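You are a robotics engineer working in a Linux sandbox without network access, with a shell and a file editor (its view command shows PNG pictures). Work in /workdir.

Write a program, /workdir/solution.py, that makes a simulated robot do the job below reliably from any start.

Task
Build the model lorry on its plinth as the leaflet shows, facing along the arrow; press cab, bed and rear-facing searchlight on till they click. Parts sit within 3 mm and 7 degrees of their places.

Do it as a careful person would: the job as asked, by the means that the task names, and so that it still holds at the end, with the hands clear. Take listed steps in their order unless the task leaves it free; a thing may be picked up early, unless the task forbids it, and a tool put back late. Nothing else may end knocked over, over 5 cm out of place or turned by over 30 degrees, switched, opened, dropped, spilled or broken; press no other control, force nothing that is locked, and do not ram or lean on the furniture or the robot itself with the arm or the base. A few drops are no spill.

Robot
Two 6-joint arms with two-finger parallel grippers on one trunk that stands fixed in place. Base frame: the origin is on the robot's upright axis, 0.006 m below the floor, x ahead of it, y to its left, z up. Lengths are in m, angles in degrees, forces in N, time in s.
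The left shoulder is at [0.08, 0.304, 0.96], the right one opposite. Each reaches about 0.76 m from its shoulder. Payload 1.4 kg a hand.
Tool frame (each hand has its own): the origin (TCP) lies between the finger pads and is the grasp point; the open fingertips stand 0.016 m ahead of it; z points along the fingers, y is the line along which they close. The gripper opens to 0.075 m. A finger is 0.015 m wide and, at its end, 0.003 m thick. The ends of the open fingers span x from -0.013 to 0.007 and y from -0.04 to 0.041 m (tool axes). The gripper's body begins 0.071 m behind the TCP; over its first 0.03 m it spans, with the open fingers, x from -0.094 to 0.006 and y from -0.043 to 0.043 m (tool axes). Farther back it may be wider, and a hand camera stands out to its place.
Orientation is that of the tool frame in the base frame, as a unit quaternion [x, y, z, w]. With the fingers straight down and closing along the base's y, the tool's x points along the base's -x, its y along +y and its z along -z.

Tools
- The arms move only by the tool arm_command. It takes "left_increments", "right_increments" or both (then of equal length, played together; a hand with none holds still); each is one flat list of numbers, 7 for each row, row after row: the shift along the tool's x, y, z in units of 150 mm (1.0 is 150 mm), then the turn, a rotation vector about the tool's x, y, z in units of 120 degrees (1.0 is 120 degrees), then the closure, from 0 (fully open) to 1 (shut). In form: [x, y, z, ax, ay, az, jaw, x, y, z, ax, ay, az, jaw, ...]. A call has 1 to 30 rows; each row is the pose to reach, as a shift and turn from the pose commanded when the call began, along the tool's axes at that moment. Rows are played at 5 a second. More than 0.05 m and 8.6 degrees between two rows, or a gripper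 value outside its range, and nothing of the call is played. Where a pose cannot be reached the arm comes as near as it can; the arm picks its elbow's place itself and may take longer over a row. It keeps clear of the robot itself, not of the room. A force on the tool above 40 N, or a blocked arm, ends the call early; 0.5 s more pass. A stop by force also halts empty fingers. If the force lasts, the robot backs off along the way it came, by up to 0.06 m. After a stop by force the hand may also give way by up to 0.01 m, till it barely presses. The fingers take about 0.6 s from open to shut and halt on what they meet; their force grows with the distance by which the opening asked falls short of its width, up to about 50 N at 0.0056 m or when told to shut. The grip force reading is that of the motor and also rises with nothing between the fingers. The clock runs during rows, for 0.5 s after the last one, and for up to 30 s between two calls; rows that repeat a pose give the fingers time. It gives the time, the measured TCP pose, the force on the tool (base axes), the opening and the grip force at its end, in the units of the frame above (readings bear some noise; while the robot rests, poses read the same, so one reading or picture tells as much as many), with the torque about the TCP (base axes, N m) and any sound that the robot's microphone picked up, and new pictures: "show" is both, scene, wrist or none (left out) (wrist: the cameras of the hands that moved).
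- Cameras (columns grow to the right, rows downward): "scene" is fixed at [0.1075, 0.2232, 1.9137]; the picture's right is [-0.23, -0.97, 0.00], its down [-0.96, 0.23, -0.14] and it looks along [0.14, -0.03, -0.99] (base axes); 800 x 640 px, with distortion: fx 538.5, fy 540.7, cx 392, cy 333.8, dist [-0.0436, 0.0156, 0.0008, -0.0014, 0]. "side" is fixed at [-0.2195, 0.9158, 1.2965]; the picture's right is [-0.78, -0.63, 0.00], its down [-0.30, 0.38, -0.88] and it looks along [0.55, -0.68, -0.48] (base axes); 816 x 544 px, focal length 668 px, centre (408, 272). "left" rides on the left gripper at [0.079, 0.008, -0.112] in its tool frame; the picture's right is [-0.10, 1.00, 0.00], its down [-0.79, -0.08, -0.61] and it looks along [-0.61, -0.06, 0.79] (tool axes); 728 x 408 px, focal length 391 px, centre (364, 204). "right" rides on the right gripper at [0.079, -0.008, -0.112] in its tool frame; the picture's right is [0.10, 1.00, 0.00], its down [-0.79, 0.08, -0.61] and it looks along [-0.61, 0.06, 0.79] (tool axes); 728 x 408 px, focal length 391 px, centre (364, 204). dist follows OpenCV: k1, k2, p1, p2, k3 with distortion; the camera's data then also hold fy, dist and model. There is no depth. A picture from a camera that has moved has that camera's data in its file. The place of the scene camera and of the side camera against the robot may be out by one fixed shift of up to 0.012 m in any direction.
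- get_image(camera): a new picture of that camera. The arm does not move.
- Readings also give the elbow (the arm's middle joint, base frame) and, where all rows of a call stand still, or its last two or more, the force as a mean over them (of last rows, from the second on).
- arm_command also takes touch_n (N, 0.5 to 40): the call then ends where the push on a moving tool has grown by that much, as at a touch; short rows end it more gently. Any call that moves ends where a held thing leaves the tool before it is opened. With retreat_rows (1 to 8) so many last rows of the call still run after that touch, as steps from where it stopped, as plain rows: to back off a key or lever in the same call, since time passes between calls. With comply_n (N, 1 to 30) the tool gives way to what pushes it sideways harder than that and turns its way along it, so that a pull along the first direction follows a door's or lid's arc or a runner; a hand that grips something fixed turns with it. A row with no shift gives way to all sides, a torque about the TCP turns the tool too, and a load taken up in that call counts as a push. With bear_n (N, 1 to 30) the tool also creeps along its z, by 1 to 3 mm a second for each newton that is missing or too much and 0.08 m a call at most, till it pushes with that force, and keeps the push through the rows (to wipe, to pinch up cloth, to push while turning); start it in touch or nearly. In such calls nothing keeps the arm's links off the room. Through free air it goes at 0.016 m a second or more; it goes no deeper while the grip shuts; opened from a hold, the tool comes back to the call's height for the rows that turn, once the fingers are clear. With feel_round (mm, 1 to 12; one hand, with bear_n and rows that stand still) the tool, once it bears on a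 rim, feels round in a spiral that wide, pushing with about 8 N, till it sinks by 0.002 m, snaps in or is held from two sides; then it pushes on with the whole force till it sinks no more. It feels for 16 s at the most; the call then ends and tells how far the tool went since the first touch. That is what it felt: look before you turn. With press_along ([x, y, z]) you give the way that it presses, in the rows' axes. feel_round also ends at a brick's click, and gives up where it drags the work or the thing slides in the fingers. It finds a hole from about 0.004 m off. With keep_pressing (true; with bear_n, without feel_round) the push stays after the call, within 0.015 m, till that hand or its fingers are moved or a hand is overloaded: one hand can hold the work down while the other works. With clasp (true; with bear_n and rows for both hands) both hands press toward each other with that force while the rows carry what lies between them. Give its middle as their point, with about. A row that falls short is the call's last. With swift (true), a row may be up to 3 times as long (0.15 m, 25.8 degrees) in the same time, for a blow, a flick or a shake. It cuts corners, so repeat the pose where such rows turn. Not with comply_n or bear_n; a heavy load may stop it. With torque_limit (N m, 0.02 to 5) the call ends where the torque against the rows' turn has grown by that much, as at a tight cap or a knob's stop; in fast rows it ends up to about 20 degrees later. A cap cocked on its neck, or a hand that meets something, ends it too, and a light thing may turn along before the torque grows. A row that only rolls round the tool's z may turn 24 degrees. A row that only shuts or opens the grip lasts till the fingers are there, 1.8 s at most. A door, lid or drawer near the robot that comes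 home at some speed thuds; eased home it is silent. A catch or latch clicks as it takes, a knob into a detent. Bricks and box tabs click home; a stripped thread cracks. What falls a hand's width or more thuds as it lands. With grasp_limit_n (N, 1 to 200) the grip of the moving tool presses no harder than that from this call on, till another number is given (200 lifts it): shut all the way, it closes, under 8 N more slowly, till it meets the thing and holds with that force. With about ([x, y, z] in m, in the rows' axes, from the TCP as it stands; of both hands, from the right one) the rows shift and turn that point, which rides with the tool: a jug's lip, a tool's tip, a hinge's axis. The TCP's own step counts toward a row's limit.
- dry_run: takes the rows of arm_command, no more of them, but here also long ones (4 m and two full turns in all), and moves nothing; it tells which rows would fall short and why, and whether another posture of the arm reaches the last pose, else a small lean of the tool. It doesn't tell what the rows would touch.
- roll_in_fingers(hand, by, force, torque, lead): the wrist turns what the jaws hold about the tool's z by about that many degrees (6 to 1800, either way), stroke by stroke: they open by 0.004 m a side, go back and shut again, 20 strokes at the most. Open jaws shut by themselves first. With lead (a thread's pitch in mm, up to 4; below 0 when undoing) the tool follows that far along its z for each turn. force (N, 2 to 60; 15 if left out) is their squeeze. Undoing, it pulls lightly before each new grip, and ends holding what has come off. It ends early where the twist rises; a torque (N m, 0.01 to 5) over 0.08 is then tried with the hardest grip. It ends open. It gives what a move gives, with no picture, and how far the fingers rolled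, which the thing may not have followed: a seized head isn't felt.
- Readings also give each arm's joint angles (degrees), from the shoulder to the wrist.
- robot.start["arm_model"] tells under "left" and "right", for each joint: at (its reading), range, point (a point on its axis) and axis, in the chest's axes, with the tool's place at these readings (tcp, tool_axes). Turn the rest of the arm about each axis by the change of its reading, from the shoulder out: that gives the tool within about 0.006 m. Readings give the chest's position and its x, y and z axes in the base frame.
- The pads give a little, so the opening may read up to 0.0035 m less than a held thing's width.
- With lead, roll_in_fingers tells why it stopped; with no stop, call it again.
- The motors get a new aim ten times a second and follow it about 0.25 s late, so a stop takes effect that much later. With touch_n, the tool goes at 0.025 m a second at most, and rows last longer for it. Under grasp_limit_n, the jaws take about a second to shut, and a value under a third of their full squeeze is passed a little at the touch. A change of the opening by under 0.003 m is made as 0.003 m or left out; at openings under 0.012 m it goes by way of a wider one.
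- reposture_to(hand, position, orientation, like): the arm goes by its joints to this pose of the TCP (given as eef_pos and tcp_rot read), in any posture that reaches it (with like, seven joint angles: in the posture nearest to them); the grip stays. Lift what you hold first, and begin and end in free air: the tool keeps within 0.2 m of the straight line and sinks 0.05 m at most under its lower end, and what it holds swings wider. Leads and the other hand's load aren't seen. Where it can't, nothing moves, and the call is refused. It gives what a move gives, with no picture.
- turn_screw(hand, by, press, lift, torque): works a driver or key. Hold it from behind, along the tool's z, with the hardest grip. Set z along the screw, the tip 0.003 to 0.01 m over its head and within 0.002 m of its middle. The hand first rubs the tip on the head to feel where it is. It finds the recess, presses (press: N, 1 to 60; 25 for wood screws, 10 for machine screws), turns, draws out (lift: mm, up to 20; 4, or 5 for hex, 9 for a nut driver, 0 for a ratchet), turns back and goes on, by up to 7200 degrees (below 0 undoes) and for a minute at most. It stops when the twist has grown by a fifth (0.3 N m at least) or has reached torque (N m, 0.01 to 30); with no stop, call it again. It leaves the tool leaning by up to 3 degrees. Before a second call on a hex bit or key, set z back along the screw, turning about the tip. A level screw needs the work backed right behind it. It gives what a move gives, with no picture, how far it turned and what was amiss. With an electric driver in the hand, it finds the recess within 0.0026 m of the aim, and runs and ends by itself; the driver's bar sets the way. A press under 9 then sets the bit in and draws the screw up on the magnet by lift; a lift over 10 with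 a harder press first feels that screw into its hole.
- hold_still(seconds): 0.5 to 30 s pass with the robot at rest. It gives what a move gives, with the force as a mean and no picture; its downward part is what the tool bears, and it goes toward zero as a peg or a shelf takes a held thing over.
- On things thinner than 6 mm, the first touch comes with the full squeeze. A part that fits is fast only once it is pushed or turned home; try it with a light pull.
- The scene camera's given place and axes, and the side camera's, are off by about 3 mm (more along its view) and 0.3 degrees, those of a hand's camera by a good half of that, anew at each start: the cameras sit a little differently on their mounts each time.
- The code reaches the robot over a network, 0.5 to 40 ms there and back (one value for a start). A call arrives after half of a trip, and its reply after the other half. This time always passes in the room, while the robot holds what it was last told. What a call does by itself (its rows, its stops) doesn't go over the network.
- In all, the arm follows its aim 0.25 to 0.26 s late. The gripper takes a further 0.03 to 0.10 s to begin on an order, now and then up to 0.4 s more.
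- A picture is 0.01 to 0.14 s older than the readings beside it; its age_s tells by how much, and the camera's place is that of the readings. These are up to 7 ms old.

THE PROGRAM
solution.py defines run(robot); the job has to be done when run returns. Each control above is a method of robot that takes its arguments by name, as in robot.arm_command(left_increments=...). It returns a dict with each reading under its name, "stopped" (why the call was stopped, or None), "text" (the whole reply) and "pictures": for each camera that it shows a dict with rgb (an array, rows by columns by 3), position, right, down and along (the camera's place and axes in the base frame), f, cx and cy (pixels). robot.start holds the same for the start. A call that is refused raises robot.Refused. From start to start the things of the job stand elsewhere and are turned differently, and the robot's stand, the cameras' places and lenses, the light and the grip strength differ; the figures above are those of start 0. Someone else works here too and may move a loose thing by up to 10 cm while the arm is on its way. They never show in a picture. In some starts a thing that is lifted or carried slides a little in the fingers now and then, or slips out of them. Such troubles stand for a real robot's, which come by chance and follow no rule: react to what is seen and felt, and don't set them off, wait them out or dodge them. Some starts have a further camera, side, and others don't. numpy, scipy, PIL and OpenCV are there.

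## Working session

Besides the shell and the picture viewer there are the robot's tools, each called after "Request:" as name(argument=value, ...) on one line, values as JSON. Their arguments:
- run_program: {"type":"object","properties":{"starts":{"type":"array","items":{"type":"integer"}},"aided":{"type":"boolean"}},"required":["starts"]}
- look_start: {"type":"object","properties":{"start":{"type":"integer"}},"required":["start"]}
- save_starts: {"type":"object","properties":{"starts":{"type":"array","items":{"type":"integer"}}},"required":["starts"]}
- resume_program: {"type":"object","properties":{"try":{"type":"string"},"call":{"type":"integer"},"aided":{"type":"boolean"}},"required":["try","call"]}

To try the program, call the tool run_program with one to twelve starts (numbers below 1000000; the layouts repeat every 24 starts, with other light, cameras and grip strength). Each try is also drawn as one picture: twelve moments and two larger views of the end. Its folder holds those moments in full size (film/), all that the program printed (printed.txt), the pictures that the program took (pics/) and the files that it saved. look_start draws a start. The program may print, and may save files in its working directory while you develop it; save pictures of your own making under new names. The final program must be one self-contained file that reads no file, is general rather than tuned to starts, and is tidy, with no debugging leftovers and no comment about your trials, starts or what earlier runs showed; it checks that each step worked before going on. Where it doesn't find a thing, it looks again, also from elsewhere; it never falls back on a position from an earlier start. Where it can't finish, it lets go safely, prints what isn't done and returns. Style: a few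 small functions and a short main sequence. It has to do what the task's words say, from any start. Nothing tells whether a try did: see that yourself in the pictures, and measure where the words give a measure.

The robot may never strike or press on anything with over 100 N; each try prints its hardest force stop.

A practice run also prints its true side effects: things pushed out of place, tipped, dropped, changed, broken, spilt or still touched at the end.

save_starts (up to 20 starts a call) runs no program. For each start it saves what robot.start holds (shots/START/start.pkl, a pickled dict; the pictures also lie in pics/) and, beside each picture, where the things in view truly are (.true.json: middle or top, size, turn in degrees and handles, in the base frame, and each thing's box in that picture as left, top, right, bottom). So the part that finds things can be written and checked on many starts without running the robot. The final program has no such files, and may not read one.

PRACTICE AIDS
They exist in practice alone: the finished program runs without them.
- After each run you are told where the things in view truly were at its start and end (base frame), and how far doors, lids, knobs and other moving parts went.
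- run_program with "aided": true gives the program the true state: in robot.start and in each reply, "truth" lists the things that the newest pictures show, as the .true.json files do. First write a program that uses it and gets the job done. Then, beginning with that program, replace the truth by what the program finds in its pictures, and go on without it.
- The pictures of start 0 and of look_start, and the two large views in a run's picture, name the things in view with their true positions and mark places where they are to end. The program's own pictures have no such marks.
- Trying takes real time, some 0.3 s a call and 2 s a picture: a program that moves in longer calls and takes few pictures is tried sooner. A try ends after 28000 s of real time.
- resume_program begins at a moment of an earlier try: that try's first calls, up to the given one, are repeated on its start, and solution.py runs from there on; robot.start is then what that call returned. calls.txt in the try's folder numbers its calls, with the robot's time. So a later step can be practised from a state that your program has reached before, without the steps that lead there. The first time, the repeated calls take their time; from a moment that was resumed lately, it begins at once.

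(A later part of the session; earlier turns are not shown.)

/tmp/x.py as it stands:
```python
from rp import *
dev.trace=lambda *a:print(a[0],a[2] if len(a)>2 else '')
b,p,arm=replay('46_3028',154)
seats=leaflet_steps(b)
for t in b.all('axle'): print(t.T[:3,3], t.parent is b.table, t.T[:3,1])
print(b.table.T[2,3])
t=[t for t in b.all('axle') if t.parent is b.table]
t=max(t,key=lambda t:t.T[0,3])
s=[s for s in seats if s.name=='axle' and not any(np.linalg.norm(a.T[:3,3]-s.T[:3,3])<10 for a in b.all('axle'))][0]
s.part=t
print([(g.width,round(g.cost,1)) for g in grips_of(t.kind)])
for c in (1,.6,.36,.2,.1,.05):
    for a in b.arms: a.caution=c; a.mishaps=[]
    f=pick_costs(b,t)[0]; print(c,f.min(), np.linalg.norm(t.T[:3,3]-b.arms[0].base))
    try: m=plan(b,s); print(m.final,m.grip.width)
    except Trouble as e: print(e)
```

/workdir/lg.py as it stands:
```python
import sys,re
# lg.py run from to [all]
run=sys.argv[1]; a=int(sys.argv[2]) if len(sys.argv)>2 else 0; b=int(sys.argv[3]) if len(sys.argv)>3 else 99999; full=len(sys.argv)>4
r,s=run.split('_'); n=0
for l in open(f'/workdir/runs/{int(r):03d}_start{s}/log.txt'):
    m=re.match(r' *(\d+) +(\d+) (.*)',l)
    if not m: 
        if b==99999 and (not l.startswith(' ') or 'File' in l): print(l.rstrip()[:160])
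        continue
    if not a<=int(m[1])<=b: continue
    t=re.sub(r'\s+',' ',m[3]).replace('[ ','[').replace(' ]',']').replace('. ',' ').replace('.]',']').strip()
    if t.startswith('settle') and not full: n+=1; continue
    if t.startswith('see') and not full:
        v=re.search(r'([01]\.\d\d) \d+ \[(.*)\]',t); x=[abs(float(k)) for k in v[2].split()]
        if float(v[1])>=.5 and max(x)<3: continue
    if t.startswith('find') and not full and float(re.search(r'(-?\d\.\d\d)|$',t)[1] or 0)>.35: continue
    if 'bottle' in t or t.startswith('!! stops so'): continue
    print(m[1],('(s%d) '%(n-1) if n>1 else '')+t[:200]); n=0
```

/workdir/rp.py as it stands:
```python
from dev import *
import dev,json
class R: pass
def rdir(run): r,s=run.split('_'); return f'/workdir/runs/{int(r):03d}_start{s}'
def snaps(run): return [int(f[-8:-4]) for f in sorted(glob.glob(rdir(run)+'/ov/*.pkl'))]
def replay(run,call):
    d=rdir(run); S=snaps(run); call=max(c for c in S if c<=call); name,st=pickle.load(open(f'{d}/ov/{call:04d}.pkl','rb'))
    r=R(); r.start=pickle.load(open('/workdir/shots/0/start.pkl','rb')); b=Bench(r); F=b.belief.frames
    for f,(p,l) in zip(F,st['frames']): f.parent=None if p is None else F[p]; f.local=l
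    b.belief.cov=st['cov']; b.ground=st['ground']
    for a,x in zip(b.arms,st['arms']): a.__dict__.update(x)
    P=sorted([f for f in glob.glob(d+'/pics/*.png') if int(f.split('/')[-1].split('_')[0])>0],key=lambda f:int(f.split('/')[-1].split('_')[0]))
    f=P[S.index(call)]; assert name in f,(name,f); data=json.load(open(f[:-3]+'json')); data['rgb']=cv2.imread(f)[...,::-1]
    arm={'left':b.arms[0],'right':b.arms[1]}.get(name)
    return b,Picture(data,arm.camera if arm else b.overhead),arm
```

```bash
cd /workdir && sed -i "s/dev.trace=.*/dev.trace=lambda *a:print(a[0],a[2]) if a[0]=='plan' else None/; s/46_3028',154/46_3028',167/; /grips_of/d" /tmp/x.py && python3 - < /tmp/x.py | cut -c1-200
```

```text
[563.33  -6.79 766.71] False [-0.98  0.19  0.  ]
[ 532.28 -166.67  766.31] False [-0.98  0.19  0.01]
[802.67 203.37 752.66] True [ 0.81 -0.59 -0.  ]
732.5422388175892
1 inf 777.0992257643594
no way to bring the axle to its place
0.6 inf 777.0992257643594
no way to bring the axle to its place
0.36 34.69730453324023 777.0992257643594
plan 55.23516729163451
True 42
0.2 33.25129894887516 777.0992257643594
plan 53.776299762480875
True 42
0.1 32.72279578389684 777.0992257643594
plan 53.24008705022479
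True 42
0.05 32.51699584849223 777.0992257643594
plan 53.03052209090798
True 42
```

Request:
run_program(starts=[3028,4001,4002,4003,4004,4005,4006,4007,4008,4009,4010,4011])

```text
start 3028: the program ran to its end; ended at 1532 s after 1348 calls; force stops 0; side effects: none; picture: runs/047_start3028/film.png
truly, at the start (base frame, m): wheel axle middle [0.392, -0.114, 0.752], turned -122.0 degrees; wheel axle middle [0.751, 0.241, 0.752], turned 173.0 degrees; wheel axle middle [0.618, 0.121, 0.752], turned 24.0 degrees; lorry chassis middle [0.536, 0.345, 0.749], turned -84.0 degrees; model radiator middle [0.416, -0.482, 0.751], turned 94.0 degrees; lorry bonnet middle [0.637, -0.17, 0.749], turned -136.0 degrees; spare wheel middle [0.485, 0.128, 0.738], turned -151.0 degrees; side board middle [0.505, -0.342, 0.753], turned -90.0 degrees; side board middle [0.541, -0.342, 0.753], turned -90.0 degrees; tail board middle [0.577, -0.343, 0.753], turned -90.0 degrees; lorry cab middle [0.52, -0.471, 0.755], turned 157.0 degrees; lorry bed middle [0.399, -0.26, 0.756], turned -65.0 degrees; searchlight middle [0.295, -0.419, 0.749], turned -113.0 degrees; slotted block middle [0.541, -0.342, 0.74], turned -90.0 degrees
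truly, at the end (base frame, m): wheel axle middle [0.532, -0.165, 0.766], turned -101.0 degrees; wheel axle middle [0.542, -0.118, 0.766], turned 79.0 degrees; wheel axle middle [0.564, -0.004, 0.767], turned 79.0 degrees; lorry chassis middle [0.55, -0.075, 0.778], turned -101.0 degrees; model radiator middle [0.57, 0.026, 0.807], turned -102.0 degrees; lorry bonnet middle [0.564, -0.006, 0.805], turned -101.0 degrees; spare wheel middle [0.533, -0.157, 0.81], turned -161.0 degrees; side board middle [0.499, -0.128, 0.817], turned 78.0 degrees; side board middle [0.577, -0.145, 0.817], turned 79.0 degrees; tail board middle [0.526, -0.191, 0.817], turned -12.0 degrees; lorry cab middle [0.555, -0.052, 0.82], turned -101.0 degrees; lorry bed middle [0.537, -0.139, 0.812], turned -102.0 degrees; searchlight middle [0.542, -0.118, 0.849], turned -102.0 degrees
The lorry is built.

start 4001: the program ran to its end; ended at 1537 s after 1336 calls; force stops 0; side effects: none; picture: runs/047_start4001/film.png
truly, at the start (base frame, m): wheel axle middle [0.515, 0.211, 0.758], turned -100.0 degrees; wheel axle middle [0.672, 0.279, 0.758], turned 51.0 degrees; wheel axle middle [0.629, 0.39, 0.758], turned 104.0 degrees; lorry chassis middle [0.353, 0.407, 0.755], turned -100.0 degrees; model radiator middle [0.255, -0.367, 0.757], turned -162.0 degrees; lorry bonnet middle [0.428, -0.372, 0.755], turned 146.0 degrees; spare wheel middle [0.358, 0.036, 0.744], turned -109.0 degrees; side board middle [0.369, -0.233, 0.759], turned -76.0 degrees; side board middle [0.404, -0.225, 0.759], turned -76.0 degrees; tail board middle [0.439, -0.216, 0.759], turned -76.0 degrees; lorry cab middle [0.235, -0.219, 0.761], turned 157.0 degrees; lorry bed middle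 [0.264, -0.07, 0.762], turned 0.0 degrees; searchlight middle [0.34, -0.369, 0.755], turned 6.0 degrees; slotted block middle [0.404, -0.225, 0.746], turned -76.0 degrees
truly, at the end (base frame, m): wheel axle middle [0.473, 0.111, 0.772], turned -102.0 degrees; wheel axle middle [0.439, -0.049, 0.772], turned 78.0 degrees; wheel axle middle [0.449, -0.002, 0.772], turned 78.0 degrees; lorry chassis middle [0.458, 0.041, 0.784], turned -102.0 degrees; model radiator middle [0.479, 0.141, 0.812], turned -101.0 degrees; lorry bonnet middle [0.472, 0.109, 0.81], turned -102.0 degrees; spare wheel middle [0.439, -0.041, 0.815], turned 57.0 degrees; side board middle [0.405, -0.012, 0.822], turned 78.0 degrees; side board middle [0.483, -0.029, 0.822], turned 78.0 degrees; tail board middle [0.432, -0.076, 0.822], turned -12.0 degrees; lorry cab middle [0.462, 0.064, 0.825], turned -102.0 degrees; lorry bed middle [0.444, -0.023, 0.817], turned -102.0 degrees; searchlight middle [0.449, -0.002, 0.854], turned -103.0 degrees
The lorry is built.

start 4002: the program ran to its end; ended at 1651 s after 1462 calls; force stops 0; side effects: none; picture: runs/047_start4002/film.png
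truly, at the start (base frame, m): wheel axle middle [0.631, 0.179, 0.768], turned 67.0 degrees; wheel axle middle [0.561, 0.279, 0.768], turned 86.0 degrees; wheel axle middle [0.595, 0.424, 0.768], turned 112.0 degrees; lorry chassis middle [0.422, 0.114, 0.764], turned 75.0 degrees; model radiator middle [0.564, -0.175, 0.767], turned -52.0 degrees; lorry bonnet middle [0.297, 0.017, 0.765], turned -81.0 degrees; spare wheel middle [0.631, 0.026, 0.754], turned -151.0 degrees; side board middle [0.518, -0.3, 0.769], turned -104.0 degrees; side board middle [0.553, -0.308, 0.769], turned -104.0 degrees; tail board middle [0.588, -0.317, 0.769], turned -104.0 degrees; lorry cab middle [0.34, -0.345, 0.771], turned 52.0 degrees; lorry bed middle [0.309, -0.2, 0.772], turned 148.0 degrees; searchlight middle [0.296, -0.053, 0.765], turned 91.0 degrees; slotted block middle [0.553, -0.308, 0.755], turned -104.0 degrees
truly, at the end (base frame, m): wheel axle middle [0.519, 0.047, 0.782], turned 77.0 degrees; wheel axle middle [0.483, -0.113, 0.782], turned 77.0 degrees; wheel axle middle [0.493, -0.066, 0.782], turned 77.0 degrees; lorry chassis middle [0.503, -0.023, 0.793], turned -103.0 degrees; model radiator middle [0.525, 0.076, 0.822], turned -103.0 degrees; lorry bonnet middle [0.518, 0.044, 0.82], turned 77.0 degrees; spare wheel middle [0.483, -0.105, 0.825], turned 31.0 degrees; side board middle [0.527, -0.094, 0.832], turned -103.0 degrees; side board middle [0.449, -0.076, 0.832], turned 77.0 degrees; tail board middle [0.475, -0.14, 0.832], turned -13.0 degrees; lorry cab middle [0.508, 0.0, 0.835], turned -103.0 degrees; lorry bed middle [0.488, -0.087, 0.827], turned -103.0 degrees; searchlight middle [0.493, -0.066, 0.864], turned -103.0 degrees
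The lorry is built.

start 4003: the program ran to its end; ended at 1619 s after 1413 calls; force stops 0; side effects: none; picture: runs/047_start4003/film.png
truly, at the start (base frame, m): wheel axle middle [0.639, -0.016, 0.765], turned -96.0 degrees; wheel axle middle [0.458, 0.056, 0.765], turned -95.0 degrees; wheel axle middle [0.623, 0.158, 0.765], turned -26.0 degrees; lorry chassis middle [0.462, 0.261, 0.762], turned -119.0 degrees; model radiator middle [0.566, -0.327, 0.764], turned -94.0 degrees; lorry bonnet middle [0.277, -0.555, 0.762], turned -22.0 degrees; spare wheel middle [0.367, -0.075, 0.751], turned 84.0 degrees; side board middle [0.489, -0.412, 0.766], turned -125.0 degrees; side board middle [0.518, -0.432, 0.766], turned -125.0 degrees; tail board middle [0.548, -0.453, 0.766], turned -125.0 degrees; lorry cab middle [0.47, -0.572, 0.768], turned -120.0 degrees; lorry bed middle [0.364, -0.413, 0.769], turned 32.0 degrees; searchlight middle [0.374, -0.241, 0.762], turned -5.0 degrees; slotted block middle [0.518, -0.432, 0.753], turned -125.0 degrees
truly, at the end (base frame, m): wheel axle middle [0.536, -0.085, 0.78], turned -102.0 degrees; wheel axle middle [0.501, -0.246, 0.78], turned 78.0 degrees; wheel axle middle [0.511, -0.199, 0.78], turned -102.0 degrees; lorry chassis middle [0.52, -0.155, 0.791], turned -102.0 degrees; model radiator middle [0.542, -0.056, 0.82], turned -103.0 degrees; lorry bonnet middle [0.535, -0.088, 0.818], turned 78.0 degrees; spare wheel middle [0.502, -0.238, 0.823], turned 21.0 degrees; side board middle [0.545, -0.225, 0.83], turned 78.0 degrees; side board middle [0.467, -0.209, 0.83], turned -102.0 degrees; tail board middle [0.494, -0.272, 0.83], turned -12.0 degrees; lorry cab middle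 [0.525, -0.132, 0.833], turned -102.0 degrees; lorry bed middle [0.506, -0.219, 0.825], turned -102.0 degrees; searchlight middle [0.51, -0.199, 0.862], turned -102.0 degrees
Setback: the axle is not where it was
Setback: the right arm was stopped: stopped in row 10 (right hand): the held thing left the tool; the commanded pose is now the measured one
The lorry is built.

start 4004: the program ran to its end; ended at 854 s after 571 calls; force stops 0; side effects: none; picture: runs/047_start4004/film.png
truly, at the start (base frame, m): wheel axle middle [0.739, 0.124, 0.763], turned -7.0 degrees; wheel axle middle [0.576, 0.077, 0.763], turned -27.0 degrees; wheel axle middle [0.813, 0.223, 0.763], turned 149.0 degrees; lorry chassis middle [0.669, 0.367, 0.759], turned -94.0 degrees; model radiator middle [0.283, -0.428, 0.762], turned 57.0 degrees; lorry bonnet middle [0.22, -0.298, 0.76], turned 119.0 degrees; spare wheel middle [0.43, -0.186, 0.749], turned -48.0 degrees; side board middle [0.447, -0.302, 0.764], turned -151.0 degrees; side board middle [0.465, -0.334, 0.764], turned -151.0 degrees; tail board middle [0.482, -0.365, 0.764], turned -151.0 degrees; lorry cab middle [0.456, -0.063, 0.766], turned -24.0 degrees; lorry bed middle [0.347, -0.252, 0.767], turned -36.0 degrees; searchlight middle [0.526, -0.237, 0.76], turned -128.0 degrees; slotted block middle [0.465, -0.334, 0.75], turned -151.0 degrees
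truly, at the end (base frame, m): wheel axle middle [0.552, -0.136, 0.777], turned -122.0 degrees; wheel axle middle [0.64, 0.004, 0.777], turned 58.0 degrees; wheel axle middle [0.836, 0.21, 0.763], turned 149.0 degrees; lorry chassis middle [0.669, 0.367, 0.759], turned -94.0 degrees; model radiator middle [0.283, -0.428, 0.762], turned 57.0 degrees; lorry bonnet middle [0.22, -0.298, 0.76], turned 119.0 degrees; spare wheel middle [0.43, -0.186, 0.749], turned -48.0 degrees; side board middle [0.447, -0.302, 0.764], turned -151.0 degrees; side board middle [0.465, -0.334, 0.764], turned -151.0 degrees; tail board middle [0.482, -0.365, 0.764], turned -151.0 degrees; lorry cab middle [0.456, -0.063, 0.766], turned -24.0 degrees; lorry bed middle [0.347, -0.252, 0.767], turned -36.0 degrees; searchlight middle [0.526, -0.237, 0.76], turned -128.0 degrees
Setback: no way to bring the axle to its place
Setback: the axle is not where it was
Setback: no way to bring the axle to its place
Setback: no way to bring the axle to its place
Setback: no way to bring the axle to its place
Setback: no way to bring the axle to its place
Setback: no way to bring the axle to its place
Setback: no way to bring the axle to its place
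Setback: no way to bring the axle to its place
Setback: no way to bring the axle to its place
Not done: axle, chassis, bonnet, radiator, cab, bed, spare wheel, side board, side board, tail board, searchlight

start 4005: the program ran to its end; ended at 1455 s after 1316 calls; force stops 0; side effects: none; picture: runs/047_start4005/film.png
truly, at the start (base frame, m): wheel axle middle [0.62, 0.295, 0.766], turned -81.0 degrees; wheel axle middle [0.483, 0.161, 0.766], turned 114.0 degrees; wheel axle middle [0.59, 0.445, 0.766], turned 157.0 degrees; lorry chassis middle [0.421, 0.416, 0.762], turned 67.0 degrees; model radiator middle [0.357, -0.002, 0.765], turned 62.0 degrees; lorry bonnet middle [0.346, 0.121, 0.763], turned 58.0 degrees; spare wheel middle [0.413, 0.066, 0.752], turned -93.0 degrees; side board middle [0.558, -0.203, 0.767], turned -98.0 degrees; side board middle [0.594, -0.208, 0.767], turned -98.0 degrees; tail board middle [0.63, -0.213, 0.767], turned -98.0 degrees; lorry cab middle [0.542, -0.424, 0.769], turned -29.0 degrees; lorry bed middle [0.404, -0.233, 0.77], turned 121.0 degrees; searchlight middle [0.313, -0.375, 0.763], turned 118.0 degrees
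truly, at the end (base frame, m): wheel axle middle [0.525, -0.07, 0.78], turned -95.0 degrees; wheel axle middle [0.538, 0.094, 0.78], turned 85.0 degrees; wheel axle middle [0.528, -0.022, 0.78], turned 85.0 degrees; lorry chassis middle [0.532, 0.022, 0.792], turned -95.0 degrees; model radiator middle [0.54, 0.124, 0.82], turned -95.0 degrees; lorry bonnet middle [0.538, 0.091, 0.818], turned 86.0 degrees; spare wheel middle [0.525, -0.062, 0.823], turned 35.0 degrees; side board middle [0.567, -0.044, 0.83], turned -95.0 degrees; side board middle [0.487, -0.038, 0.83], turned -95.0 degrees; tail board middle [0.522, -0.097, 0.83], turned 175.0 degrees; lorry cab middle [0.534, 0.045, 0.833], turned -94.0 degrees; lorry bed middle [0.527, -0.044, 0.825], turned -95.0 degrees; searchlight middle [0.529, -0.022, 0.862], turned -95.0 degrees
The lorry is built.

start 4006: the program ran to its end; ended at 1604 s after 1504 calls; force stops 0; side effects: none; picture: runs/047_start4006/film.png
truly, at the start (base frame, m): wheel axle middle [0.643, 0.182, 0.752], turned -55.0 degrees; wheel axle middle [0.697, 0.278, 0.752], turned 89.0 degrees; wheel axle middle [0.674, 0.436, 0.752], turned -126.0 degrees; lorry chassis middle [0.439, 0.246, 0.748], turned -113.0 degrees; model radiator middle [0.448, -0.264, 0.751], turned -56.0 degrees; lorry bonnet middle [0.28, -0.233, 0.749], turned 159.0 degrees; spare wheel middle [0.427, 0.0, 0.738], turned -159.0 degrees; side board middle [0.54, -0.228, 0.753], turned -136.0 degrees; side board middle [0.565, -0.254, 0.753], turned -136.0 degrees; tail board middle [0.59, -0.28, 0.753], turned -136.0 degrees; lorry cab middle [0.369, -0.461, 0.754], turned 136.0 degrees; lorry bed middle [0.356, -0.129,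 0.756], turned -98.0 degrees; searchlight middle [0.267, -0.456, 0.748], turned 6.0 degrees; slotted block middle [0.565, -0.254, 0.739], turned -136.0 degrees
truly, at the end (base frame, m): wheel axle middle [0.574, 0.04, 0.766], turned -105.0 degrees; wheel axle middle [0.532, -0.119, 0.766], turned 75.0 degrees; wheel axle middle [0.545, -0.072, 0.766], turned -105.0 degrees; lorry chassis middle [0.556, -0.029, 0.777], turned -105.0 degrees; model radiator middle [0.582, 0.07, 0.806], turned -105.0 degrees; lorry bonnet middle [0.573, 0.038, 0.804], turned -105.0 degrees; spare wheel middle [0.534, -0.11, 0.809], turned -10.0 degrees; side board middle [0.578, -0.1, 0.816], turned -105.0 degrees; side board middle [0.501, -0.079, 0.816], turned -105.0 degrees; tail board middle [0.526, -0.144, 0.816], turned 165.0 degrees; lorry cab middle [0.562, -0.006, 0.819], turned -104.0 degrees; lorry bed middle [0.539, -0.092, 0.811], turned -105.0 degrees; searchlight middle [0.545, -0.071, 0.848], turned -105.0 degrees
The lorry is built.

start 4007: the program ran to its end; ended at 1456 s after 1298 calls; force stops 0; side effects: none; picture: runs/047_start4007/film.png
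truly, at the start (base frame, m): wheel axle middle [0.456, 0.503, 0.755], turned 164.0 degrees; wheel axle middle [0.479, 0.232, 0.755], turned 86.0 degrees; wheel axle middle [0.358, 0.042, 0.755], turned -9.0 degrees; lorry chassis middle [0.289, 0.318, 0.751], turned -98.0 degrees; model radiator middle [0.577, -0.551, 0.754], turned 106.0 degrees; lorry bonnet middle [0.483, -0.255, 0.752], turned -64.0 degrees; spare wheel middle [0.274, -0.064, 0.741], turned -125.0 degrees; side board middle [0.554, -0.301, 0.756], turned -79.0 degrees; side board middle [0.59, -0.294, 0.756], turned -79.0 degrees; tail board middle [0.625, -0.288, 0.756], turned -79.0 degrees; lorry cab middle [0.355, -0.363, 0.757], turned 101.0 degrees; lorry bed middle [0.352, -0.189, 0.759], turned -79.0 degrees; searchlight middle [0.479, -0.361, 0.751], turned -25.0 degrees; leaflet middle [0.691, 0.091, 0.866], turned -76.0 degrees; slotted block middle [0.59, -0.294, 0.742], turned -79.0 degrees
truly, at the end (base frame, m): wheel axle middle [0.474, -0.068, 0.769], turned 94.0 degrees; wheel axle middle [0.477, -0.116, 0.769], turned 94.0 degrees; wheel axle middle [0.467, 0.048, 0.769], turned 94.0 degrees; lorry chassis middle [0.471, -0.024, 0.78], turned -86.0 degrees; model radiator middle [0.464, 0.078, 0.809], turned -87.0 degrees; lorry bonnet middle [0.466, 0.045, 0.807], turned -86.0 degrees; spare wheel middle [0.475, -0.108, 0.812], turned -61.0 degrees; side board middle [0.514, -0.085, 0.819], turned 93.0 degrees; side board middle [0.435, -0.089, 0.819], turned -87.0 degrees; tail board middle [0.478, -0.143, 0.819], turned -177.0 degrees; lorry cab middle [0.469, 0.0, 0.822], turned -86.0 degrees; lorry bed middle [0.475, -0.089, 0.814], turned -87.0 degrees; searchlight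 middle [0.474, -0.068, 0.851], turned -87.0 degrees
The lorry is built.

start 4008: the program ran to its end; ended at 2298 s after 1581 calls; force stops 0; side effects: none; picture: runs/047_start4008/film.png
truly, at the start (base frame, m): wheel axle middle [0.264, 0.182, 0.766], turned 6.0 degrees; wheel axle middle [0.452, 0.456, 0.766], turned 127.0 degrees; wheel axle middle [0.452, 0.626, 0.766], turned 0.0 degrees; lorry chassis middle [0.252, 0.461, 0.763], turned -75.0 degrees; model radiator middle [0.577, 0.029, 0.765], turned 88.0 degrees; lorry bonnet middle [0.455, -0.31, 0.763], turned 100.0 degrees; spare wheel middle [0.113, 0.498, 0.752], turned -135.0 degrees; side board middle [0.532, -0.09, 0.767], turned -100.0 degrees; side board middle [0.568, -0.097, 0.767], turned -100.0 degrees; tail board middle [0.603, -0.103, 0.767], turned -100.0 degrees; lorry cab middle [0.363, -0.183, 0.769], turned 162.0 degrees; lorry bed middle [0.358, 0.019, 0.771], turned 142.0 degrees; searchlight middle [0.545, -0.25, 0.763], turned -56.0 degrees; slotted block middle [0.568, -0.097, 0.754], turned -100.0 degrees; leaflet middle [0.689, 0.324, 0.878], turned -75.0 degrees
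truly, at the end (base frame, m): wheel axle middle [0.396, 0.278, 0.78], turned -59.0 degrees; wheel axle middle [0.436, 0.119, 0.78], turned 104.0 degrees; wheel axle middle [0.425, 0.165, 0.78], turned -76.0 degrees; lorry chassis middle [0.413, 0.208, 0.792], turned -76.0 degrees; model radiator middle [0.388, 0.308, 0.82], turned -76.0 degrees; lorry bonnet middle [0.397, 0.276, 0.818], turned -76.0 degrees; spare wheel middle [0.113, 0.498, 0.752], turned -135.0 degrees; side board middle [0.532, -0.09, 0.767], turned -100.0 degrees; side board middle [0.568, -0.097, 0.767], turned -100.0 degrees; tail board middle [0.603, -0.103, 0.767], turned -100.0 degrees; lorry cab middle [0.408, 0.231, 0.833], turned -76.0 degrees; lorry bed middle [0.429, 0.145, 0.826], turned -76.0 degrees; searchlight middle [0.545, -0.25, 0.763], turned -56.0 degrees
Setback: the left arm was stopped: stopped in row 5 (left hand): the held thing left the tool; the commanded pose is now the measured one
Setback: the spare wheel is not where it was
Setback: the spare wheel is not where it was
Setback: the spare wheel is not to be found
Setback: the spare wheel is not to be found
Setback: the spare wheel is not to be found
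Setback: the spare wheel is not to be found
Setback: the spare wheel is not to be found
Setback: the spare wheel is not to be found
Setback: the spare wheel is not to be found
Setback: the spare wheel is not to be found
Not done: spare wheel, side board, side board, tail board, searchlight

start 4009: the program ran to its end; ended at 1720 s after 1589 calls; force stops 0; side effects: none; picture: runs/047_start4009/film.png
truly, at the start (base frame, m): wheel axle middle [0.447, 0.291, 0.768], turned -84.0 degrees; wheel axle middle [0.526, 0.418, 0.768], turned 82.0 degrees; wheel axle middle [0.536, 0.543, 0.768], turned -153.0 degrees; lorry chassis middle [0.283, 0.43, 0.764], turned -75.0 degrees; model radiator middle [0.258, 0.067, 0.767], turned 108.0 degrees; lorry bonnet middle [0.363, 0.044, 0.765], turned -103.0 degrees; spare wheel middle [0.555, 0.157, 0.754], turned 174.0 degrees; side board middle [0.56, -0.186, 0.769], turned -89.0 degrees; side board middle [0.596, -0.185, 0.769], turned -89.0 degrees; tail board middle [0.632, -0.185, 0.769], turned -89.0 degrees; lorry cab middle [0.433, -0.193, 0.771], turned -6.0 degrees; lorry bed middle [0.3, -0.131, 0.772], turned 69.0 degrees; searchlight middle [0.459, -0.293, 0.765], turned -76.0 degrees
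truly, at the end (base frame, m): wheel axle middle [0.448, 0.169, 0.782], turned -86.0 degrees; wheel axle middle [0.46, 0.005, 0.782], turned 94.0 degrees; wheel axle middle [0.456, 0.053, 0.782], turned 94.0 degrees; lorry chassis middle [0.453, 0.097, 0.793], turned -86.0 degrees; model radiator middle [0.446, 0.199, 0.822], turned -86.0 degrees; lorry bonnet middle [0.448, 0.166, 0.82], turned -86.0 degrees; spare wheel middle [0.458, 0.014, 0.825], turned 149.0 degrees; side board middle [0.497, 0.037, 0.832], turned -86.0 degrees; side board middle [0.417, 0.031, 0.832], turned -86.0 degrees; tail board middle [0.461, -0.022, 0.832], turned 4.0 degrees; lorry cab middle [0.451, 0.121, 0.835], turned -86.0 degrees; lorry bed middle [0.457, 0.032, 0.827], turned -86.0 degrees; searchlight middle [0.456, 0.053, 0.864], turned -86.0 degrees
The lorry is built.

start 4010: the program ran to its end; ended at 1874 s after 1799 calls; force stops 0; side effects: none; picture: runs/047_start4010/film.png
truly, at the start (base frame, m): wheel axle middle [0.614, 0.142, 0.768], turned 67.0 degrees; wheel axle middle [0.533, 0.231, 0.767], turned -98.0 degrees; wheel axle middle [0.528, 0.338, 0.767], turned -166.0 degrees; lorry chassis middle [0.382, 0.28, 0.764], turned -84.0 degrees; model radiator middle [0.507, -0.353, 0.766], turned 28.0 degrees; lorry bonnet middle [0.423, -0.391, 0.764], turned -14.0 degrees; spare wheel middle [0.638, 0.232, 0.753], turned 75.0 degrees; side board middle [0.581, -0.312, 0.768], turned -75.0 degrees; side board middle [0.616, -0.303, 0.768], turned -75.0 degrees; tail board middle [0.65, -0.293, 0.768], turned -75.0 degrees; lorry cab middle [0.64, -0.496, 0.77], turned 123.0 degrees; lorry bed middle [0.412, -0.111, 0.771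], turned 75.0 degrees; searchlight middle [0.395, -0.291, 0.764], turned 135.0 degrees; slotted block middle [0.616, -0.303, 0.755], turned -75.0 degrees
truly, at the end (base frame, m): wheel axle middle [0.563, 0.064, 0.781], turned 94.0 degrees; wheel axle middle [0.573, -0.099, 0.781], turned -86.0 degrees; wheel axle middle [0.57, -0.051, 0.781], turned -86.0 degrees; lorry chassis middle [0.567, -0.008, 0.793], turned -86.0 degrees; model radiator middle [0.56, 0.095, 0.821], turned -86.0 degrees; lorry bonnet middle [0.562, 0.062, 0.819], turned -86.0 degrees; spare wheel middle [0.572, -0.091, 0.825], turned 15.0 degrees; side board middle [0.531, -0.073, 0.832], turned 94.0 degrees; side board middle [0.611, -0.068, 0.832], turned -86.0 degrees; tail board middle [0.575, -0.127, 0.832], turned -176.0 degrees; lorry cab middle [0.565, 0.016, 0.835], turned -86.0 degrees; lorry bed middle [0.571, -0.073, 0.827], turned -86.0 degrees; searchlight middle [0.569, -0.052, 0.864], turned -86.0 degrees
Setback: the right arm was stopped: stopped in row 20 (right hand): the held thing left the tool; the commanded pose is now the measured one
The lorry is built.

start 4011: the program ran to its end; ended at 1716 s after 1536 calls; force stops 0; side effects: none; picture: runs/047_start4011/film.png
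truly, at the start (base frame, m): wheel axle middle [0.319, 0.488, 0.753], turned 99.0 degrees; wheel axle middle [0.605, 0.239, 0.753], turned -158.0 degrees; wheel axle middle [0.508, 0.607, 0.753], turned -90.0 degrees; lorry chassis middle [0.322, 0.323, 0.749], turned 86.0 degrees; model radiator middle [0.466, -0.178, 0.752], turned -79.0 degrees; lorry bonnet middle [0.364, 0.138, 0.75], turned -122.0 degrees; spare wheel middle [0.499, 0.489, 0.739], turned 117.0 degrees; side board middle [0.63, -0.063, 0.754], turned -66.0 degrees; side board middle [0.663, -0.048, 0.754], turned -66.0 degrees; tail board middle [0.696, -0.033, 0.754], turned -66.0 degrees; lorry cab middle [0.391, -0.299, 0.756], turned -85.0 degrees; lorry bed middle [0.322, -0.126, 0.757], turned 92.0 degrees; searchlight middle [0.656, -0.225, 0.75], turned -21.0 degrees
truly, at the end (base frame, m): wheel axle middle [0.495, 0.069, 0.767], turned 95.0 degrees; wheel axle middle [0.481, 0.232, 0.767], turned -85.0 degrees; wheel axle middle [0.491, 0.117, 0.767], turned -85.0 degrees; lorry chassis middle [0.486, 0.161, 0.778], turned -85.0 degrees; model radiator middle [0.477, 0.263, 0.807], turned -86.0 degrees; lorry bonnet middle [0.48, 0.23, 0.805], turned -85.0 degrees; spare wheel middle [0.493, 0.077, 0.81], turned 77.0 degrees; side board middle [0.531, 0.101, 0.817], turned -85.0 degrees; side board middle [0.451, 0.095, 0.817], turned -85.0 degrees; tail board middle [0.496, 0.042, 0.817], turned 5.0 degrees; lorry cab middle [0.484, 0.184, 0.82], turned -85.0 degrees; lorry bed middle [0.492, 0.095, 0.812], turned -85.0 degrees; searchlight middle [0.49, 0.117, 0.849], turned -85.0 degrees
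The lorry is built.
```

```bash
cd /workdir && python3 lg.py 47_4008 0 1000 | cut -c1-200 | head -70; echo; python3 lg.py 47_4004 0 600 | cut -c1-200 | head -30
```

```text
4 find s spare wheel 0.25 0.24 0.24 [430.6 427.1 746.3] [-0 -0 1]
4 find s searchlight 0.30 0.17 0.11 [573.1 -286.1 751.9] [-1 -0 0.1]
7 see l plinth 0.90 1210 [-0.4 3.2 13.2 -0.8 -1.7 -0]
10 see l plinth 0.89 943 [-4.8 -7.2 -3.5 -0.8 0.1 -0.1]
12 see l plinth 0.98 785 [-2.2 5.9 -1.6 1.1 -0.3 0.3]
18 calibrated left [-0.2 0.3 0.5 2.1 -1.1 -0.2] [10.2 -0.2 -1.3 -0.2 -0.9 -0.3] 746.31 [415 200 758.6]
22 see r plinth 0.89 1176 [0.6 7.6 16.4 2.4 -3 1.1]
25 see r plinth 0.88 1140 [-5.4 10.2 6.2 1.6 0 0.2]
27 see r plinth 0.59 860 [-2.7 -1.2 -3.6 -0.2 0.3 0.1]
28 see r plinth 0.59 860 [-2.7 -1.2 -3.6 -0.3 0.3 0.1]
29 see r plinth 0.56 861 [-2.6 -1.2 -3.7 -0.3 0.3 0.1]
31 see r plinth 0.66 1036 [-3 -0.9 -3.5 -0.2 0.4 0]
35 calibrated right [-0.1 0.1 -0.4 3.2 0.2 1.3] [9.3 1.3 -3.1 -0.1 -0.6 -0.1] 746.72 [414.6 201.3 759]
49 PLAN axle 3.9 [('l', 12, 1)]
58 (s3) gripped 11.1 12 [0.2 0 1.5 0.1 0 -0.3]
61 !! stopped in row 5 (left hand): the held thing left the tool; the commanded pose is now the measured one
61 TROUBLE the left arm was stopped: stopped in row 5 (left hand): the held thing left the tool; the commanded pose is now the measured one
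68 PLAN axle 5.8 [('l', 12, 1)]
81 (s6) gripped 11.2 12 [0.3 0 -0.8 0.2 0.3 0]
100 (s6) hover [-0.1 -1.6 4.3 0.2 -0 0.2]
101 sunk [0.5 0.4 -0.2 0.8 -0.2 0.1]
103 LOWERED axle 0 [0.4 0.2 0.1 0.8 -0.2 0.2]
109 PLACED axle [[True, True], [True, True]] lorry False [0.2 -0.3 -0.2 0.2 -0.6 0.1]
116 PLAN axle 3.7 [('l', 12, 1)]
127 (s5) gripped 11.1 12 [0.2 -1.4 0.7 -0.1 0.5 -0.2]
144 (s5) hover [-0.6 -0.8 3.9 -0.1 -0.4 0.1]
145 sunk [0.5 0.8 -0.1 0.3 -0.8 0.1]
147 LOWERED axle 0 [0.4 0.7 -0 0.2 -0.8 0.1]
153 PLACED axle [[True, True], [True, True]] lorry False [0.3 0.6 -0.1 0.2 -0.8 0.3]
158 gone spare wheel -0.15
158 find s spare wheel 0.13 0.12 0.07 [446.6 664.9 751.8] [-0 -0 1]
161 PLAN axle 4.5 [('l', 12, 10)]
175 (s8) gripped 11.1 12 [1 0 0.1 0 -0 -0]
190 (s3) hover [-0.6 -0.8 3.4 -0.4 0.1 -0.4]
191 sunk [0.4 0.7 -0.5 0.1 -0.2 -0.4]
193 LOWERED axle 0 [0.4 0.4 -0.2 0.1 -0.2 -0.5]
199 PLACED axle [[True, True], [True, True]] lorry False [0.8 0.2 -0.1 0.3 -0.1 -0.2]
204 gone spare wheel -0.15
204 find s spare wheel 0.07 0.07 0.07 [558.9 -265.6 751.8] [-0 -0 1]
208 PLAN chassis 4.6 [('l', 50, 0)]
218 (s4) gripped 49.5 50 [0.6 -0.6 -0.2 -0.3 -0.9 0.1]
235 (s5) hover [-0.9 -0.8 15 -0.3 0.2 -0]
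236 sunk [0.8 1.5 7.8 0.6 -0.5 0]
237 bore [-0.1 1 -0.4 0.4 -0.1 0]
239 LOWERED chassis 0 [0.2 1.1 0.2 0.4 0 -0]
245 PLACED chassis [[True, True], [True, True]] lorry False [0.6 1 0.5 -0.1 0.1 -0.1]
250 gone spare wheel -0.16
250 find s spare wheel 0.07 0.07 0.07 [557.4 -268 752.3] [-0 0 1]
252 PLAN bonnet 13.1 [('r', 47, 15), ('l', 47, 0)]
269 (s12) gripped 46.1 47 [-0.8 -3.3 2 -0.5 0 -0]
283 (s6) hover [3.4 -0.5 3.8 -0.2 0 -0.1]
284 sunk [2.7 -1.7 -0.6 -0.8 0.3 -0.1]
285 LOWERED bonnet 0 [2.7 -1.7 -0.6 -0.8 0.3 -0.1]
292 gone spare wheel -0.16
292 find s spare wheel 0.07 0.07 0.07 [558.4 -267.8 752.2] [0 0 1]
296 PLAN bonnet 3.5 [('l', 47, 0)]
306 (s4) gripped 46.2 47 [0.4 0.8 -0.4 -0.1 -0.6 0.1]
313 doubted
313 see l bonnet 0.66 680 [3.8 0.9 -8.9 2 -8.6 0]
317 see r bonnet 0.49 365 [0.1 0.1 -0.1 0 -0.1 -0.1]
320 (s1) see r bonnet 0.47 396 [0 0 -0.2 0 -0 -0]
320 hover [-0.2 -1.2 11.4 -0.2 -0.1 0.2]
321 sunk [0.2 1.2 5.2 0.8 -0.3 0.2]
322 bore [0.1 -0.5 0.1 -0.4 0.1 -0.3]
324 see r bonnet 0.47 366 [-0.5 0 0.2 0 0.1 0]
324 LOWERED bonnet 0 [0.1 -0.3 0.3 -0.3 0 -0.6]
330 PLACED bonnet [[True, True], [True, True]] lorry [0.8 1.7 0.2] [-0 -0.1 0.6 -0.1 0.1 -0.6]
339 gone spare wheel -0.15
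339 find s spare wheel 0.07 0.07 0.06 [557.8 -266.7 752.7] [0 -0 1]
342 PLAN radiator 11.1 [('l', 62.2, 37)]

4 find s searchlight 0.31 0.24 0.11 [509.9 -252.5 751.7] [-1 0 0.1]
7 see l plinth 0.82 1092 [-6.2 -8.6 12.1 -2.4 2.7 1]
10 see l plinth 0.84 1047 [1.2 -4.2 0.7 -0.6 -0.3 0.2]
17 calibrated left [-0.3 -0.1 0.3 0.1 -2.1 2.3] [0.9 -3 -1.5 -0.1 -0.8 -0.3] 743.57 [598.4 -62.8 756.2]
21 see r plinth 0.91 1359 [3.8 -0.1 14.5 1.8 -2.6 -0.5]
24 see r plinth 0.94 1248 [-6.4 11.4 2.3 1.9 -1.1 -0.2]
32 calibrated right [-0 0.2 -0.1 3.2 1.1 -1.2] [11.6 4.1 -1 -0.1 -0.4 -0] 742.71 [596.8 -61.8 755.4]
56 find r searchlight 0.35 0.13 0.11 [505.2 -261.5 753.7] [-1 -0 0.1]
63 PLAN axle 13.3 [('l', 12, 40)]
78 (s8) gripped 11.0 12 [-0.3 0.6 -0.1 -0.2 0.7 -0.9]
102 (s9) hover [0.1 -0.9 4.3 0.5 0.1 -0.3]
103 sunk [-0 -0.2 1.5 0.7 0.1 -0.3]
104 shaken [0.1 -1.4 -0.2 0.6 0.1 -0.3]
106 LOWERED axle 0 [0.1 -1.5 0.4 0.5 0.1 -0.3]
112 PLACED axle [[True, True], [True, True]] lorry False [0.4 -1.2 -0.1 -0.1 0.4 0]
121 PLAN axle 23.3 [('l', 13.8, 0), ('r', 12, 20)]
124 see l axle 0.87 411 [-0.5 -3.1 -0.4 0.2 0.1 -0.2]
126 (s1) doubted
132 (s3) gripped 13.2 13.8 [-0.2 0.2 -1.4 0.3 0.6 0]
142 (s2) hover [-0.5 0.9 2.9 -0.3 -0.1 1.1]
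143 sunk [-2.2 1.6 -1.1 -0 0.4 1.1]
144 LOWERED axle 0 [-2.2 1.6 -1.1 0 0.4 1.1]
155 PLAN axle 5.4 [('r', 12, 20)]
163 (s1) doubted
169 (s3) gripped 11.0 12 [0.9 -0.2 -0.1 -0.4 -0.6 0.1]
194 (s12) hover [0.4 -0.3 3.9 0.2 0.1 -0.3]
195 sunk [-0.6 0.4 -0.3 0.4 0.4 -0.3]
197 LOWERED axle 0 [-0.6 0.4 0.1 0.3 0.4 -0.3]
203 PLACED axle [[True, True], [True, True]] lorry False [-1.1 0.3 0 0 0.1 -0.1]
216 TROUBLE no way to bring the axle to its place
```

View /workdir/runs/047_start4008/film.png

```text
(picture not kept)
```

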